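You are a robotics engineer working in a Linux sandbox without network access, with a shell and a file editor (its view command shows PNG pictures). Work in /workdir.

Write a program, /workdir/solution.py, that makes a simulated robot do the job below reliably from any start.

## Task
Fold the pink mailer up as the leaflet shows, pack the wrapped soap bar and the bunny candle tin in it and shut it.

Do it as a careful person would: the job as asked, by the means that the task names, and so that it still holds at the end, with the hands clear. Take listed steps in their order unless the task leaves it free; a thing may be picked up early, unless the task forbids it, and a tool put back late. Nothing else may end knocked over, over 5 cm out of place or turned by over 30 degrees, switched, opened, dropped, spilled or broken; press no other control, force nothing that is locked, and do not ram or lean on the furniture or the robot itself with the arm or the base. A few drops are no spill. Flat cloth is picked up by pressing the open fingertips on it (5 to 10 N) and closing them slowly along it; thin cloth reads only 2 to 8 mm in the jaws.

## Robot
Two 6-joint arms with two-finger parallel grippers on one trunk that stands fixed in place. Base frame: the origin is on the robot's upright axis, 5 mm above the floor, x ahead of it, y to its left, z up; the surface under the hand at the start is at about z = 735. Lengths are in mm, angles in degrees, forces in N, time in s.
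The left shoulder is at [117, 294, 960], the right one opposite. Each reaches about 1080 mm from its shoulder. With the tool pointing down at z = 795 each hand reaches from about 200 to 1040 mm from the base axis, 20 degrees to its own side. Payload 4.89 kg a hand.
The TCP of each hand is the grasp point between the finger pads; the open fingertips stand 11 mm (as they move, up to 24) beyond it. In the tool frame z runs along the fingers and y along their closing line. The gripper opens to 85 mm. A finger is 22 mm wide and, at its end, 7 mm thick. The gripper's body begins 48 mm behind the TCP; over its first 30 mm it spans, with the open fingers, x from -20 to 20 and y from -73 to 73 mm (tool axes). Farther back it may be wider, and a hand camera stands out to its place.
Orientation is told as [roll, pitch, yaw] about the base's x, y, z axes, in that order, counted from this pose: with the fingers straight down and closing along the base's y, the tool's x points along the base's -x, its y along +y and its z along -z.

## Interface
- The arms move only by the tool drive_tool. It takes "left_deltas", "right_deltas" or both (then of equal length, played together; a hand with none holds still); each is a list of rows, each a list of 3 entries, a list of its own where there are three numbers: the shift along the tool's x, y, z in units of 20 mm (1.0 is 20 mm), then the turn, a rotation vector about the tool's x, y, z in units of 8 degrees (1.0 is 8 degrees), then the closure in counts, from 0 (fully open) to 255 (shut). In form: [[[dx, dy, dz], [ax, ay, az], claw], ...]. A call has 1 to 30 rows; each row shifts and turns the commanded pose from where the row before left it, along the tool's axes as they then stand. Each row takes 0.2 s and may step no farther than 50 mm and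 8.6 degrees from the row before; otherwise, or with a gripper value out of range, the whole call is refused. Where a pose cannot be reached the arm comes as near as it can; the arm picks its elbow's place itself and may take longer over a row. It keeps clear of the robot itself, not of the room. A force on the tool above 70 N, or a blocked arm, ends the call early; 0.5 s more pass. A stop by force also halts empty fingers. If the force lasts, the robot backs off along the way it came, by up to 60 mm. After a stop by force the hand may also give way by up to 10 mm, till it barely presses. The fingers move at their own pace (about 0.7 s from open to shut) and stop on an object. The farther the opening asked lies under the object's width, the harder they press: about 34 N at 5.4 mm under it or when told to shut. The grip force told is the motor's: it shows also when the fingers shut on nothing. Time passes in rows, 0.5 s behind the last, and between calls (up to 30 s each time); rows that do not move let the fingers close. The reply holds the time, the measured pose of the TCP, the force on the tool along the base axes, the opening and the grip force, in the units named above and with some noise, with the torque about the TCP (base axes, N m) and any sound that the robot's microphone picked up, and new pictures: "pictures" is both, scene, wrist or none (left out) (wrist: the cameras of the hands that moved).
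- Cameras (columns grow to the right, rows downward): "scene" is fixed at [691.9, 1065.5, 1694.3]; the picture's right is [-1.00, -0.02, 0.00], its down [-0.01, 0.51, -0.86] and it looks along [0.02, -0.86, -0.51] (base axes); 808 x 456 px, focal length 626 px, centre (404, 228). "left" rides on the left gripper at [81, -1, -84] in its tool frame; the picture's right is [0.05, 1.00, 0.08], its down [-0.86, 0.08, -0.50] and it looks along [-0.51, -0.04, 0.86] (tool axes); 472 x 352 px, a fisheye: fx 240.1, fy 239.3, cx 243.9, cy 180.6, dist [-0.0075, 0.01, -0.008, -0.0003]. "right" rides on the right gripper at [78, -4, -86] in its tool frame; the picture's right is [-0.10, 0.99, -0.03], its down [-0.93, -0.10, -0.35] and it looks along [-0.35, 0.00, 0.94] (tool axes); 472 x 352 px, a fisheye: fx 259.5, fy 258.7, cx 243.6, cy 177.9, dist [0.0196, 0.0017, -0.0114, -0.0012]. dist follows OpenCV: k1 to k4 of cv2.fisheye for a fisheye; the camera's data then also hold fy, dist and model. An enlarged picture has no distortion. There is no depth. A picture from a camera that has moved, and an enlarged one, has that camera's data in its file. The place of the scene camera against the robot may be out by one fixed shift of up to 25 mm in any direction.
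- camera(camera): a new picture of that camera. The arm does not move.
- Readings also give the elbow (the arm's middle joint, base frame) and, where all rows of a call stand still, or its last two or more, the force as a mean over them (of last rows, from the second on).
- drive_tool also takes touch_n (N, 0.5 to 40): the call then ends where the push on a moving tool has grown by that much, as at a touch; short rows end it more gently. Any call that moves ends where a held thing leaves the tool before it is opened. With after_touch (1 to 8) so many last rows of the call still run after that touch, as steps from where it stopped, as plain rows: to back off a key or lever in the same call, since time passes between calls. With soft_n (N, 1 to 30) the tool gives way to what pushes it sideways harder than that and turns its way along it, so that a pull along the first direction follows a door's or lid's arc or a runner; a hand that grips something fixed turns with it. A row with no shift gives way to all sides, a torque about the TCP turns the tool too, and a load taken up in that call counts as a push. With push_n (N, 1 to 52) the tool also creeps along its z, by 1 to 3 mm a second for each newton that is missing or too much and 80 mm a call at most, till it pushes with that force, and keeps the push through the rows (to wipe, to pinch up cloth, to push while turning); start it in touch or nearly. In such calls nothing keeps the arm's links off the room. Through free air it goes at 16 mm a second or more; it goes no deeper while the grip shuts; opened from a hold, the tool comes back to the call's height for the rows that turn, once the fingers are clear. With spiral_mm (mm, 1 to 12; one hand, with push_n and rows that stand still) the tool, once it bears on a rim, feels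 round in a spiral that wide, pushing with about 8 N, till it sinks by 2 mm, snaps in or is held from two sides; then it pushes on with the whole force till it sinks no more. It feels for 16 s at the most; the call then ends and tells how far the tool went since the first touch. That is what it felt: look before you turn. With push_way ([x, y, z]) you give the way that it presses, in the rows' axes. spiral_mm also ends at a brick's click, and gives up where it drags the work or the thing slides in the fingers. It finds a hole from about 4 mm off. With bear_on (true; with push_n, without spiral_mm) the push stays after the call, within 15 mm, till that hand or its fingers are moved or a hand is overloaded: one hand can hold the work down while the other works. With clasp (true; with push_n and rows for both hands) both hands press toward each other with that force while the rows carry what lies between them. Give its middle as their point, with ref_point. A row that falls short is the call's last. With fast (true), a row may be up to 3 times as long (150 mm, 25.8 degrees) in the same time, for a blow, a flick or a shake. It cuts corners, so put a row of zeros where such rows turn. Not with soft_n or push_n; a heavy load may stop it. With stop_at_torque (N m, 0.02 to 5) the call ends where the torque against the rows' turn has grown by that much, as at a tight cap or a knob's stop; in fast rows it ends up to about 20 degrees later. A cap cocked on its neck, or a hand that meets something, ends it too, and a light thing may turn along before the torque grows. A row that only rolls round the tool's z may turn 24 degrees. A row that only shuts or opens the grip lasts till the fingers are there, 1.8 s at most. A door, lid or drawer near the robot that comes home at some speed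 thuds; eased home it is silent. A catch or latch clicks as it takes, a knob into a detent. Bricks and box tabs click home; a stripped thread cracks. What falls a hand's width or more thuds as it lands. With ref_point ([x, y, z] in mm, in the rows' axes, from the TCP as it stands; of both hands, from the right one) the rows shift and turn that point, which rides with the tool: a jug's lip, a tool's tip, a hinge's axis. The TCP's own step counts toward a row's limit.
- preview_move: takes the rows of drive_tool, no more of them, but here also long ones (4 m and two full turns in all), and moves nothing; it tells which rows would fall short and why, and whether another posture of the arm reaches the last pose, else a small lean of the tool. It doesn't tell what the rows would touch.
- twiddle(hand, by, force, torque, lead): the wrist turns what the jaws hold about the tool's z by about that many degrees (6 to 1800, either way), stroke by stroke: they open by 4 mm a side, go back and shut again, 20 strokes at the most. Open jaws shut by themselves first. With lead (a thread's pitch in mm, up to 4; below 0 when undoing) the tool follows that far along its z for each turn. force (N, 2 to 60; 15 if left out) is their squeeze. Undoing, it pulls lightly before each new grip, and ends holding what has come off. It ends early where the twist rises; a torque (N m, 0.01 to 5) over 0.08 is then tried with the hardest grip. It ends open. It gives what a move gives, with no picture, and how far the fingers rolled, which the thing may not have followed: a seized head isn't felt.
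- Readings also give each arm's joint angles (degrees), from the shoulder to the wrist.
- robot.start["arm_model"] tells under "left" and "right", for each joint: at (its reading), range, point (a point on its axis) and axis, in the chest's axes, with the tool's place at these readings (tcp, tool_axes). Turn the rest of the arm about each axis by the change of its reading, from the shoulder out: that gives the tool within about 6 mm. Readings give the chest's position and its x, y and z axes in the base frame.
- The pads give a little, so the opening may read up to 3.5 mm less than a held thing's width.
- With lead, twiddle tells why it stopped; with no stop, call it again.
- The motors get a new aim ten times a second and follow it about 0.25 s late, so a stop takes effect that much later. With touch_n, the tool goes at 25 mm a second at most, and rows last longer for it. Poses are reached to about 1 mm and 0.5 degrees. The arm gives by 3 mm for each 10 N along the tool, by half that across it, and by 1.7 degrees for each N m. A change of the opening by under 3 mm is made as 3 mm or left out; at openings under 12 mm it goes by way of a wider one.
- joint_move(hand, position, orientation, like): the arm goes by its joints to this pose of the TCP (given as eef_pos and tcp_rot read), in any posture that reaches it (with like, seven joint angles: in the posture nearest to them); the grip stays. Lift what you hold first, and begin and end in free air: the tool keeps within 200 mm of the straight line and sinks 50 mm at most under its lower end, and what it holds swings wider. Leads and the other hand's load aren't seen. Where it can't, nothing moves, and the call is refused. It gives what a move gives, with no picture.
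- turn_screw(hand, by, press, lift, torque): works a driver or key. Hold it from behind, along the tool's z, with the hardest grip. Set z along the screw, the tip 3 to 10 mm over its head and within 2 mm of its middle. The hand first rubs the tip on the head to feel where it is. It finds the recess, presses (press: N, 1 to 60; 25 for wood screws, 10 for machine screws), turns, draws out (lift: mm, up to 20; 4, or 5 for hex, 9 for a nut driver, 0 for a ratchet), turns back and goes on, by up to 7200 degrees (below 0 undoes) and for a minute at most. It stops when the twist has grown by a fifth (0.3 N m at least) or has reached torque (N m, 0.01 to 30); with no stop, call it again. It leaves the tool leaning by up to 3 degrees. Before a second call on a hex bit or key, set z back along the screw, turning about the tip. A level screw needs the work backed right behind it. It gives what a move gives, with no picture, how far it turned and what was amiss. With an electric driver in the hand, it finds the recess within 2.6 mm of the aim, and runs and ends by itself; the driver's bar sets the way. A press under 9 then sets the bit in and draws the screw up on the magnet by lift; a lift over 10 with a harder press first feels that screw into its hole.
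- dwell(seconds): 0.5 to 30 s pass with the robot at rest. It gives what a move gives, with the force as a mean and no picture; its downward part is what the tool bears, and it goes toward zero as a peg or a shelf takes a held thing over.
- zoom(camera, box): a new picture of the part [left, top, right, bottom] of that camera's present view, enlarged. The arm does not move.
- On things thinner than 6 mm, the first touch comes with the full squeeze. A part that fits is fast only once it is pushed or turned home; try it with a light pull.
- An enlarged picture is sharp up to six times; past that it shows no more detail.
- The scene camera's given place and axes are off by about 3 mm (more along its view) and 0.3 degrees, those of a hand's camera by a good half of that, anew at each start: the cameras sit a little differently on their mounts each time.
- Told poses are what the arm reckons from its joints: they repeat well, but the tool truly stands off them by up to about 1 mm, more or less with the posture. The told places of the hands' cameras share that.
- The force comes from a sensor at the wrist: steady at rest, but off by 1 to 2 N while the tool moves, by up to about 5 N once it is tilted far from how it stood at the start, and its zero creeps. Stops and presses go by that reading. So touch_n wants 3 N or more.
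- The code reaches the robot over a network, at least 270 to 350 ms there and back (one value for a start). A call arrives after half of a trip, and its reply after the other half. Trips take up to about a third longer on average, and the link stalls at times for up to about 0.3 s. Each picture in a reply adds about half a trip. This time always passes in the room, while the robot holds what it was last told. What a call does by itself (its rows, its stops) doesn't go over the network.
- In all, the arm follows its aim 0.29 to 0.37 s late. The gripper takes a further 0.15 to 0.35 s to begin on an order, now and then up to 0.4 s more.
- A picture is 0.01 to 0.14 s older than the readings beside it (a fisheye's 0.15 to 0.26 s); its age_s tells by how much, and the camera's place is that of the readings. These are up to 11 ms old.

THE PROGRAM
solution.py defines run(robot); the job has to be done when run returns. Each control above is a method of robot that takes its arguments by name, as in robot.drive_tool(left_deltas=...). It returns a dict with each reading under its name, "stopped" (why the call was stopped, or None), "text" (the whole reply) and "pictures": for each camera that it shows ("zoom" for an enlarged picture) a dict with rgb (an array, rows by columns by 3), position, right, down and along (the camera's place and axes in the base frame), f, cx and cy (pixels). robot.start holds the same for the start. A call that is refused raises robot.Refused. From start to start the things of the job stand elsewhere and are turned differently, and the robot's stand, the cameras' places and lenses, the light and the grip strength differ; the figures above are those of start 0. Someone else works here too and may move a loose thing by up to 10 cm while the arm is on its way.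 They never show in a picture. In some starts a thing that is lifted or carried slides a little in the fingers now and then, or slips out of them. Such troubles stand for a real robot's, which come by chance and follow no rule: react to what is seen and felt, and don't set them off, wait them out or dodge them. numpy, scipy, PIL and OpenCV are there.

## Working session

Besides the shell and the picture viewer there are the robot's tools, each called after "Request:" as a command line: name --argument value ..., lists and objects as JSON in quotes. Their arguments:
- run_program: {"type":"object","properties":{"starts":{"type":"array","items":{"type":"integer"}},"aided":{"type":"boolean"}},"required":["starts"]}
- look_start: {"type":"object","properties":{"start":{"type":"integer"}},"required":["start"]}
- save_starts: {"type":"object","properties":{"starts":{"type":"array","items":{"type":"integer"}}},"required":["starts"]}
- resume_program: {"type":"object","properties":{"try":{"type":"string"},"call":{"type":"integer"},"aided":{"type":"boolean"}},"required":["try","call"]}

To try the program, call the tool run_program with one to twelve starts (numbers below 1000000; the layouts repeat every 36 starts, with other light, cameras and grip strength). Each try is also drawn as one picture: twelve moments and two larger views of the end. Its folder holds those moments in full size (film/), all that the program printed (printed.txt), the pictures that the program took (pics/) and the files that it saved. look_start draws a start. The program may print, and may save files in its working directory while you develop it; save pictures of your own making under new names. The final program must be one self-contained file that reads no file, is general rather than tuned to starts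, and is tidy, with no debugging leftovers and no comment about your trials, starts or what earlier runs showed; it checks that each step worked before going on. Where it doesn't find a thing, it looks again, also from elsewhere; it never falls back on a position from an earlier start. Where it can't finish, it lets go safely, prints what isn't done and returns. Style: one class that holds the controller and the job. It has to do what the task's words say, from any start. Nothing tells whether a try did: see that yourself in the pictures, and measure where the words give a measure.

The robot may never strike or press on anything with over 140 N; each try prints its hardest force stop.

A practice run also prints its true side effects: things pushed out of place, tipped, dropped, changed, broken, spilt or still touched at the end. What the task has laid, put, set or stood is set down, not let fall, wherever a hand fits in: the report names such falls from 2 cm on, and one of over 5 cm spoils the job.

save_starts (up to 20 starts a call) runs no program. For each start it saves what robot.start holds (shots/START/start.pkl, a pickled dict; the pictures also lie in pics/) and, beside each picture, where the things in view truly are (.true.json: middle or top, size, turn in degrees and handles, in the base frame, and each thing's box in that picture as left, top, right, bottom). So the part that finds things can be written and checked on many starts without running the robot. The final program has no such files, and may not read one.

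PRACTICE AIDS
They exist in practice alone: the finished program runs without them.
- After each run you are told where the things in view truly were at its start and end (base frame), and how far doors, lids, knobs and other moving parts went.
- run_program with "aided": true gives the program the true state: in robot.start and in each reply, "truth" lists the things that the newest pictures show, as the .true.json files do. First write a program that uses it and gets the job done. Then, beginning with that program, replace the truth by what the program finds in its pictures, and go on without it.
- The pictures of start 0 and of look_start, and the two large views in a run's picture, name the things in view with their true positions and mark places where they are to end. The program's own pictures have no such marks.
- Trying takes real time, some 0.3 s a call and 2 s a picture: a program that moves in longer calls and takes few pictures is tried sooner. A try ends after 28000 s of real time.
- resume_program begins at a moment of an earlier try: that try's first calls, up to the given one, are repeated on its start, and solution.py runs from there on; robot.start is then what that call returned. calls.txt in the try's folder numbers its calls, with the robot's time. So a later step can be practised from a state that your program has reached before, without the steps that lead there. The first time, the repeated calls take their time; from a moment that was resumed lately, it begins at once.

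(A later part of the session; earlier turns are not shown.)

```bash
cd /workdir && cat src/f_steps.py
```

```text
    # ------------------------------------------------------------ folding

    def survey(self):
        """Finds the mailer, the table's edges, the items and whatever else stands there."""
        views = [self.photo(g) for g in HANDS] + self.overview()
        self.search(views, "pale", (700, -50), (330, 700), range(0, 360, 5))
        if self.fit(views, reach=(25, 12, 5), level=not self.folds) < 0.6:
            raise RuntimeError("the mailer was not found")
        self.find_table(views)
        self.find_items(views, self.frame, 700, 4)
        if len(self.items) < len(ITEMS):
            raise RuntimeError("the soap and the tin were not both found")
        self.map_things(views)

    def expect(self, name, least, most):
        if not least <= self.folds[name] <= most:
            raise RuntimeError(f"the fold {name} stands at {self.folds[name]:.0f} degrees")

    def steady(self, g, pose, force=45):
        """Holds the mailer down for hand g, which then checks that it has stayed in place."""
        before = self.frame
        self.hold(-g, placed(before, pose, -g), force)
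        shift = self.look([g])
        if shift > 12:
            raise RuntimeError("the mailer has shifted")
        if shift < 4:
            self.frame = (self.frame + before) / 2

    def lift_flap(self, g, name, hinge, out, length, R, first=36, second=60):
        """Pries a flap up by its cut edge if it lies flat, then gets under it and raises it farther."""
        hinge, out = vec(*hinge, 0), vec(*out, 0)
        edge = -np.sign(R[:, 0] @ out)

        def at(radius, angle, height):
            return tip_at(hinge + radius * (out * cos(angle) + UP * sin(angle)) + UP * height, R, edge)

        self.move(g, *(at(length + 8, 0, z) for z in (35, 16, 9, 6, 3.5, 1, -1.3, -3.5)))
        floor = self.fingertip(g, edge)[2]
        if name == "front":
            self.frame, floor = self.frame + vec(0, 0, floor, 0), 0
        rest = min(self.folds.get(name, 0), second - 10)
        if rest < 12:
            self.move(g, at(length - 5, 0, floor - 3), step=4)
            length = (self.fingertip(g, edge) - hinge) @ out
            self.move(g, *(at(length - np.interp(a, (0, 8, first), (5, 8.5, 9)), a, floor - max(0, 2 - a / 4))
                           for a in (1.5, 3, 5, 7, 9, 12, 15, *np.linspace(19, first, 5))))
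            rest = 0.6 * (first - 12)
            self.move(g, at(length - 7, first - 8, floor), at(length - 3, rest + 6, floor),
                      at(length + 4, rest + 2, floor))
        below = floor + 1 - min(length * sin(rest), 20)
        self.move(g, at(length + 3, 0, floor + 1),
                  *(at(length - np.interp(a, (20, 45), (5, 1)), a, below) for a in np.linspace(rest + 1, second, 9)))

    def fold_front_wall(self):
        if self.attempt:
            self.survey()
        _, g, x, camera, holding = self.plan_front_wall()
        R, edge = aim(camera), np.sign(camera)
        lookout = opened(tip_at((g * x, -100, 190), R), 85)
        self.travel({g: placed(self.frame, lookout, g), -g: shifted(holding, z=120)})
        self.hold(-g, holding)
        self.frame[2] += (self.measured(-g)[0] - holding[0])[2]
        if self.look([g], "front") > 25:
            raise RuntimeError("the mailer has shifted")

        def behind(angle):
            return tip_at(wall_face(g * x, -1, angle, 55), R, edge)

        self.lift_flap(g, "front", (g * x, -HALF_DEPTH), (0, -1), WALL, R)
        self.move(g, *map(behind, range(78, 159, 10)))
        self.robot.dwell(seconds=9)
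        self.move(g, *map(behind, range(140, 69, -14)), tip_at((g * x, -75, 95), R, edge), lookout)
        self.folds.update({"front": 89, ("front ear", 1): -18, ("front ear", -1): -18})
        self.look([g], "front")
        self.expect("front", 65, 135)
        self.folds["front"] = 89
        self.rise(-g, 200)

    def carry(self):
        """Takes the blank by its front wall to where both hands can work on it, first clearing the items away."""
        if self.attempt:
            self.survey()
        self.plan_spot()
        _, g, way, swept = self.plan_carry()
        before = self.frame
        floor = np.r_[swept, located(self.spot, FLOOR_NEEDED)]
        for name in self.items_on(floor):
            self.put_aside(name, self.free_places(name, floor))
        over = opened(shifted(way[0], z=150), 85)
        self.travel({g: over, -g: self.parking(-g, [over, *way])})
        if self.look([g]) > 12:
            raise RuntimeError("the mailer has shifted")
        self.frame = before
        self.drive(g, opened(shifted(way[0], z=60), 60), opened(way[0], 60), step=25)
        width = self.grip(g, 0)
        if not 1.5 < width < 6:
            raise RuntimeError("the front wall is not in the jaws")
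        self.load[g] = width
        self.drive(g, *way[1:], step=12)
        self.release(g, 48)
        self.rise(g, 150)
        self.frame = vec(*self.spot[:2], self.frame[2], self.spot[3])
        self.springy = {"front"}
        if self.inspect(("front ear", 1), ("front ear", -1)) > 25:
            raise RuntimeError("the mailer has not arrived")

    def calibrate(self):
        """Looks at the blank from several sides, to learn how the cameras sit on the hands."""
        views = []
        for g in HANDS:
            self.move(-g, shifted(HOME, z=80))
            for pose in CALIBRATION:
                self.move(g, pose, rest=1)
                views.append(self.photo(g))
        self.gather(LOOKOUT)
        if self.fit(views, calibrate=True) < 0.6:
            raise RuntimeError("the views of the mailer do not agree")

    def curl_tuck(self):
        """Bends the tuck flap up, so that a finger can get under the lid."""
        g = self.lid_hand
        self.steady(g, HOLD_BASE, 49)
        self.move(g, tip_at((100, 200, 110), aim(-45)), tip_at((0, 285, 60), aim(-90)))
        self.lift_flap(g, "tuck", (0, 214), (0, 1), 56.8, aim(-90), second=76)
        self.move(g, *(tip_at(point, aim(-90), 1) for point in ((0, 245, 36), (0, 275, 30), (0, 275, 70))), LOOKOUT)
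        self.folds["tuck"] = 36
        self.look([g], "tuck")
        self.expect("tuck", 27, 70)

    def fold_back_wall(self):
        g = self.lid_hand
        self.move(g, *(tip_at((x, 252, z), LEDGE, 1) for x, z in ((94, 70), (92, 18.5), (70, 18.5), (62, 19))))
        self.move(g, *(under_lid(a, 62) for a in (8, 12, 16, 21, 27)),
                  *map(under_lid, range(34, 105, 7)), rest=10)
        self.move(g, *map(under_lid, range(94, 43, -10)))
        self.move(-g, shifted(HOLD_BASE, z=6), backed(HOLD_BASE, 90), shifted(HOLD_SIDE, z=90))
        self.hold(-g, placed(self.frame, HOLD_SIDE, -g))
        self.move(g, *map(under_lid, range(54, 105, 10)))
        self.move(g, *map(back_push, (98, 105, 112)), step=15)
        self.move(g, *map(back_push, (120, 128)), step=15)
        self.move(g, *map(back_push, (136, 146, 154, 162)), step=15)
        self.robot.dwell(seconds=9)
        self.move(g, *map(back_push, (140, 128, 112, 98, 80)),
                  tip_at((60, 125, 190), aim(180, 20)), tip_at((200, 130, 170), aim(-90)), shifted(HOME, z=60), LOOKOUT)
        self.rise(-g, 120)
        self.folds.update({"back": 89, ("back ear", 1): -21, ("back ear", -1): -21})
        self.springy.add("back")
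        self.inspect(("back ear", 1), ("back ear", -1))
        self.expect("back", 78, 100)

    def fold_ears(self, g):
        ears = [("back ear", g), ("front ear", g)]
        self.steady(g, HOLD_SIDE)
        for side in (1, -1):
            beside = beside_ear(side)
            if side > 0:
                self.move(g, tip_at((195, 30, 190), aim(15, 20)), tip_at((185, 70, 90), aim(30, 30, 10)))
            else:
                self.move(g, tip_at((165, -20, 85), beside[1]))
            self.move(g, shifted(beside, 8, -10 * side, 35), beside, shifted(beside, -16))
            self.move(g, *(ear_push(side, a) for a in (*range(-30, 151, 15), 160)), rest=8)
            self.move(g, *(ear_push(side, a) for a in (140, 120, 100)), shifted(ear_push(side, 100), 30, 0, 20))
        self.move(g, tip_at((160, -10, 130), aim(-90, 15)))
        self.rise(-g, 120)
        self.folds.update(dict.fromkeys(ears, 88))
        self.inspect(*ears)
        for ear in ears:
            self.expect(ear, 55, 125)

    def square_walls(self, g):
        """Pushes the front and back walls fully upright."""
        def front(a):
            return touching(wall_face(70, -1, a, 52), vec(0, sin(a), cos(a)), aim(-90, 20, -5))

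        def back(a):
            return touching(wall_face(60, 1, a, 148), vec(0, -1, 0), aim(-90, 20))

        self.move(g, shifted(front(60), 110, 0, 130), shifted(front(60), 80, 0, 60), front(60))
        self.move(g, front(95), front(70), step=6)
        self.move(g, shifted(front(70), 90, 0, 30), (vec(190, -20, 200), aim(-90, 20), 0),
                  shifted(back(70), 110, 0, 30), back(70))
        self.move(g, back(89.5), back(75), step=10)
        self.move(g, shifted(back(70), 120, 0, 20))

    def raise_side(self, g):
        """Creases a side wall, stands it up and turns its inner half over the ears."""
        self.move(g, tip_at((240, -21, 140), aim(0)))
        self.lift_flap(g, ("inner", g), (161, -21), (1, 0), WALL, aim(0), 42, 66)
        self.move(g, *(side_push(a, 68 - a / 5, 49) for a in range(20, 91, 10)), step=10, rest=8)
        self.move(g, side_push(65, 38, 49), side_push(38, 22, 49), side_push(38, 22, 21))
        self.move(g, *(side_push(a, 5 + a / 2, 21) for a in range(50, 91, 10)), step=10)
        self.move(g, *(straddle(140, 21, 19, 14, camera) for camera in range(-15, -91, -15)))
        self.move(g, *(straddle(*row) for row in ((155, 23, 20, 15), (170, 26, 20, 16), (185, 29, 18, 18),
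                                                  (200, 31, 15, 20), (215, 34, 12, 23), (230, 38, 9, 26),
                                                  (245, 44, 5, 29), (256, 49, 2, 32))), step=4, rest=1)
        self.move(g, astride(73, 14), step=3, rest=2)

    def press_side(self, g):
        """Presses on a rolled side wall till its tab clicks; squeezing the wall steers the tab to its slot."""
        strokes = [(72, 9), (50, 9)] + 3 * [(72, 9), (72, 4), (72, 9), (46, 9), (46, 4), (46, 9)]
        for height, opening in strokes:
            self.move(g, astride(height, opening), step=3, rest=5)
            if self.clicks:
                break
        else:
            raise RuntimeError("the side wall's tab did not click home")
        for height, opening in ((height, 9), (48, 9), (66, 9), (66, 15), (47, 15)):
            self.move(g, astride(height, opening), step=3, rest=2)

    def roll_side(self, g):
        """Rolls a side wall in, while the other hand presses on the floor or grips the finished wall."""
        second = ("rim", -g) in self.folds
        if not self.attempt:
            self.clicks = 0
        if not self.clicks:
            if second:
                self.move(-g, opened(IN_FRONT, 26), backed(astride(68, 26), 90), astride(68, 26), step=25)
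                self.move(-g, astride(60, 5), rest=3)
                if not 6 < self.measured(-g)[2] < 13:
                    raise RuntimeError("the finished side wall is not in the jaws")
                self.look([g])
            else:
                self.move(-g, *WAY_INSIDE)
                self.steady(g, HOLD_INSIDE)
                self.square_walls(g)
            self.raise_side(g)
            self.press_side(g)
            for hand in (g, -g)[:1 + second]:
                self.move(hand, astride(68, 15), astride(68, 26), rest=3)
                self.move(hand, backed(astride(68, 26), 90), opened(IN_FRONT, 26))
            if not second:
                self.move(-g, *WAY_INSIDE[::-1])
        self.folds.update({("outer", g): 90, ("rim", g): 92, ("inner", g): 88,
                           ("front ear", g): 90, ("back ear", g): 90, "front": 90, "back": 90})
        self.springy = {"lid"}
        self.inspect(("outer", g))
        self.expect(("outer", g), 80, 100)

    # ------------------------------------------------------------ packing and shutting

    def approach(self, name, grips, goals):
        """Takes a hand close to an item and finds its exact place; returns that hand."""
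        tried = []
        for _ in range(4):
            before = self.items[name]
            _, g, grip, way = self.plan_transfer(name, grips, goals)
            lookout = self.plan_lookout(g, before, way[0], tried)
            high = shifted(lookout, z=self.frame[2] + 290 - lookout[0][2])
            self.travel({g: high, -g: self.parking(-g, [lookout, *way, placed(self.frame, grip)])})
            self.drive(g, lookout, rest=1)
            view = self.photo(g)
            seen = name in self.find_items([view], before, 200, 1.5, 0.25)
            if seen and norm(self.items[name][:2] - before[:2]) < 25:
                return g
            self.drive(g, high)
            if not seen:
                if tried:
                    self.find_items(self.overview(), self.frame, 700, 4)
                tried.append(view["position"])
        raise RuntimeError(f"the {name} was not found")

    def take(self, name, grips, goals):
        """Picks an item up and brings it over one of these frames; returns the hand and its grip."""
        room, g, grip, way = self.plan_transfer(name, grips, goals, [self.approach(name, grips, goals)])
        if room < -10:
            raise RuntimeError(f"there is no room to take the {name}")
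        self.drive(g, shifted(way[1], z=80), way[2])
        if self.drive(g, way[1], step=5, touch_n=10):
            raise RuntimeError(f"the fingers did not get round the {name}")
        squeeze = ITEMS[name][1] - 15
        width = self.grip(g, squeeze)
        if not -9 < width - ITEMS[name][1] < (7 if grips is PACKING_GRIPS else 18):
            self.grip(g, 85)
            raise RuntimeError(f"the {name} is not in the jaws")
        self.load[g] = width
        self.convey(g, name, *way[2:])
        return g, opened(grip, squeeze)

    def convey(self, g, name, *way):
        """Carries an item through base-frame poses and keeps note of where it has got to."""
        try:
            self.drive(g, *(opened(pose, self.pose[g][2]) for pose in way), step=25, rest=1)
        finally:
            p, R, _ = self.measured(g)
            self.items[name] = vec(*(p + 20 * R[:, 2])[:2], self.frame[2], unaim(R)[0])

    def put_aside(self, name, goals):
        g, _ = self.take(name, ALL_GRIPS, goals)
        self.lower(g, 40)
        self.release(g, 24)
        self.rise(g, 270)

    def put_in(self, name):
        """Sets an item down in the mailer, by way of the table beside it if it is awkward to take."""
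        gates = [vec(*located(self.frame, (215 * side, -10, 0)), self.frame[3]) for side in HANDS]
        room = self.plan_transfer(name, PACKING_GRIPS, gates)[0]
        if room < 8 and self.plan_transfer(name, ALL_GRIPS, gates)[0] > room + 5:
            self.put_aside(name, gates)
        g, grip = self.take(name, PACKING_GRIPS, gates)
        side = np.sign(self.local(self.pose[g][0])[0])
        x = 37 * (self.free_side if self.packed else -g)
        way = [placed(self.frame, pose) for pose in (shifted(grip, 215 * side, -10, 36), shifted(grip, 150 * side, -35, 90),
                                                     over_floor(grip, x, -40, 90), over_floor(grip, x, 2, 79))]
        self.convey(g, name, *way)
        if self.lower(g, 79) < 60:
            self.convey(g, name, *way[::-1])
            raise RuntimeError(f"the {name} did not go down to the mailer's floor")
        self.release(g, 9)
        self.drive(g, *(opened(pose, self.pose[g][2]) for pose in (backed(self.pose[g], 22), shifted(way[3], z=-12), way[2])),
                   step=15)
        self.move(g, IN_FRONT)
        return g

    def is_inside(self, name, g):
        """Tells whether an item lies in the mailer; of the first one it notes the place."""
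        x = self.contents(g)
        if self.packed:
            x = x[x * self.free_side > 0]
        else:
            self.occupied = x
        return len(x) > 0.35 * ITEMS[name][0] * ITEMS[name][1]

    def pack(self, name):
        if not (self.attempt and self.is_inside(name, self.lid_hand) or self.is_inside(name, self.put_in(name))):
            raise RuntimeError(f"the {name} is not in the mailer")
        self.packed.append(name)
        del self.items[name]

    def stow_soap(self):
        """Makes sure that the soap keeps to one half of the floor, sliding it over if need be."""
        x = self.contents(self.lid_hand) if self.attempt else self.occupied
        if not len(x):
            raise RuntimeError("the soap is not in sight")
        g = self.free_side = 1 if x.mean() < 0 else -1
        near = np.percentile(x * g, 98)
        if near < -5:
            return
        R = aim(-90, 0, -26)
        self.gather(shifted(IN_FRONT, 20, 0, 70))
        self.hold(-g, placed(self.frame, HOLD_RIM, -g), 35)
        self.move(g, *(tip_at((near + 22, y, z), R) for y, z in ((-65, 170), (-35, 90), (2, 12))), step=15)
        self.move(g, tip_at((0, 2, 12), R), step=5)
        self.move(g, tip_at((15, 2, 14), R), tip_at((15, -40, 100), R), IN_FRONT)
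        self.rise(-g, 200)
        if (self.contents(g) * g > -4).sum() > 160:
            raise RuntimeError("the soap has not moved over")

    def fold_wing(self, g):
        self.inspect()
        self.steady(g, HOLD_RIM, 35)
        first = wing_push(-20)
        self.move(g, (vec(220, -20, 190), first[1], 0), shifted(first, 70, 0, 30), first)
        self.move(g, *map(wing_push, (*range(0, 151, 15), 158)), rest=15)
        self.move(g, wing_push(140), wing_push(125), shifted(wing_push(110), y=-30), (vec(200, -40, 190), aim(-60), 0))
        self.rise(-g, 130)
        self.folds["wing", g] = 93
        self.inspect(("wing", g))
        self.expect(("wing", g), 80, 125)

    def shut(self):
        """Folds the tuck flap down, steers it in behind the front wall and presses the lid home."""
        g = self.lid_hand
        self.steady(g, HOLD_RIM, 35)
        first = tuck_drag(-8, 25, 46)
        self.move(g, shifted(first, z=40), first)
        self.move(g, *(tuck_drag(*row) for row in ((6, 36, 46), (9, 50, 45), (12, 65, 44), (15, 80, 42), (18, 95, 39),
                                                   (22, 105, 37), (30, 112, 36))), step=4)
        for row in ((80, 50, 5), (86, 32, 10), (88, 18, 15), (88, 10, 15), (88, 5, 15)):
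            self.move(g, tuck_steer(*row), step=3)
            if self.force(g)[2] > 25:
                raise RuntimeError("the tuck flap did not go in")
        self.move(g, *(lid_press(66 + 3 * k, 15 * (1 - k) ** 1.5, 50 + 35 * k) for k in np.linspace(0.1, 1, 10)), rest=2)
        self.move(g, *map(lid_press, range(72, 91, 3)))
        self.move(g, shifted(lid_press(90), z=-13), step=3)
        self.robot.dwell(seconds=8)
        for hand in HANDS:
            self.rise(hand, 160)
        self.folds.update({"lid": 90, "tuck": 90})
        self.inspect("lid")
        self.expect("lid", 85, 100)

    # ------------------------------------------------------------ the job

    def steps(self):
        """What is to be done, how, and the folds to measure before trying it again (None: it looks by itself)."""
        yield "find the things", self.survey, None
        yield "fold the front wall up", self.fold_front_wall, None
        yield "move the mailer to a free spot", self.carry, None
        yield "measure the mailer's place", self.calibrate, []
        yield "curl the tuck flap", self.curl_tuck, ["tuck"]
        yield "fold the back wall up", self.fold_back_wall, ["back", "lid", "tuck"]
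        for g in HANDS:
            yield f"fold the {NAME[g]} ears in", partial(self.fold_ears, g), [("back ear", g), ("front ear", g)]
        for g in HANDS:
            yield f"roll the {NAME[g]} side wall in", partial(self.roll_side, g), [("outer", g), ("inner", g)]
        yield "pack the soap", partial(self.pack, "soap"), []
        yield "make room for the tin", self.stow_soap, []
        yield "pack the tin", partial(self.pack, "tin"), []
        for g in HANDS:
            yield f"fold the lid's {NAME[g]} wing", partial(self.fold_wing, g), [("wing", g)]
        yield "shut the lid", self.shut, ["lid", "tuck"]

    def try_step(self, text, step, folds):
        for self.attempt in range(4):
            try:
                if self.attempt and folds is not None:
                    self.inspect(*folds)
                step()
                return True
            except RuntimeError as trouble:
                print(f"Could not {text}: {trouble}.")
            try:
                self.withdraw()
            except RuntimeError as trouble:
                print(f"Could not get clear: {trouble}.")
        return False

    def work(self):
        steps = list(self.steps())
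        while steps and self.try_step(*steps[0]):
            steps.pop(0)
        print("Not done: " + ", ".join(step[0] for step in steps) + "." if steps else "The mailer is packed and shut.")


def run(robot):
    MailerJob(robot).work()
```

```bash
cd /workdir && RETRY=2 ./mk && ls -la solution.py && nproc && df -h /workdir | tail -1
```

```text
-rw-r--r-- 1 agent agent 79402 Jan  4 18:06 solution.py
2
/dev/vda        252G  6.5G   75G   8% /
```

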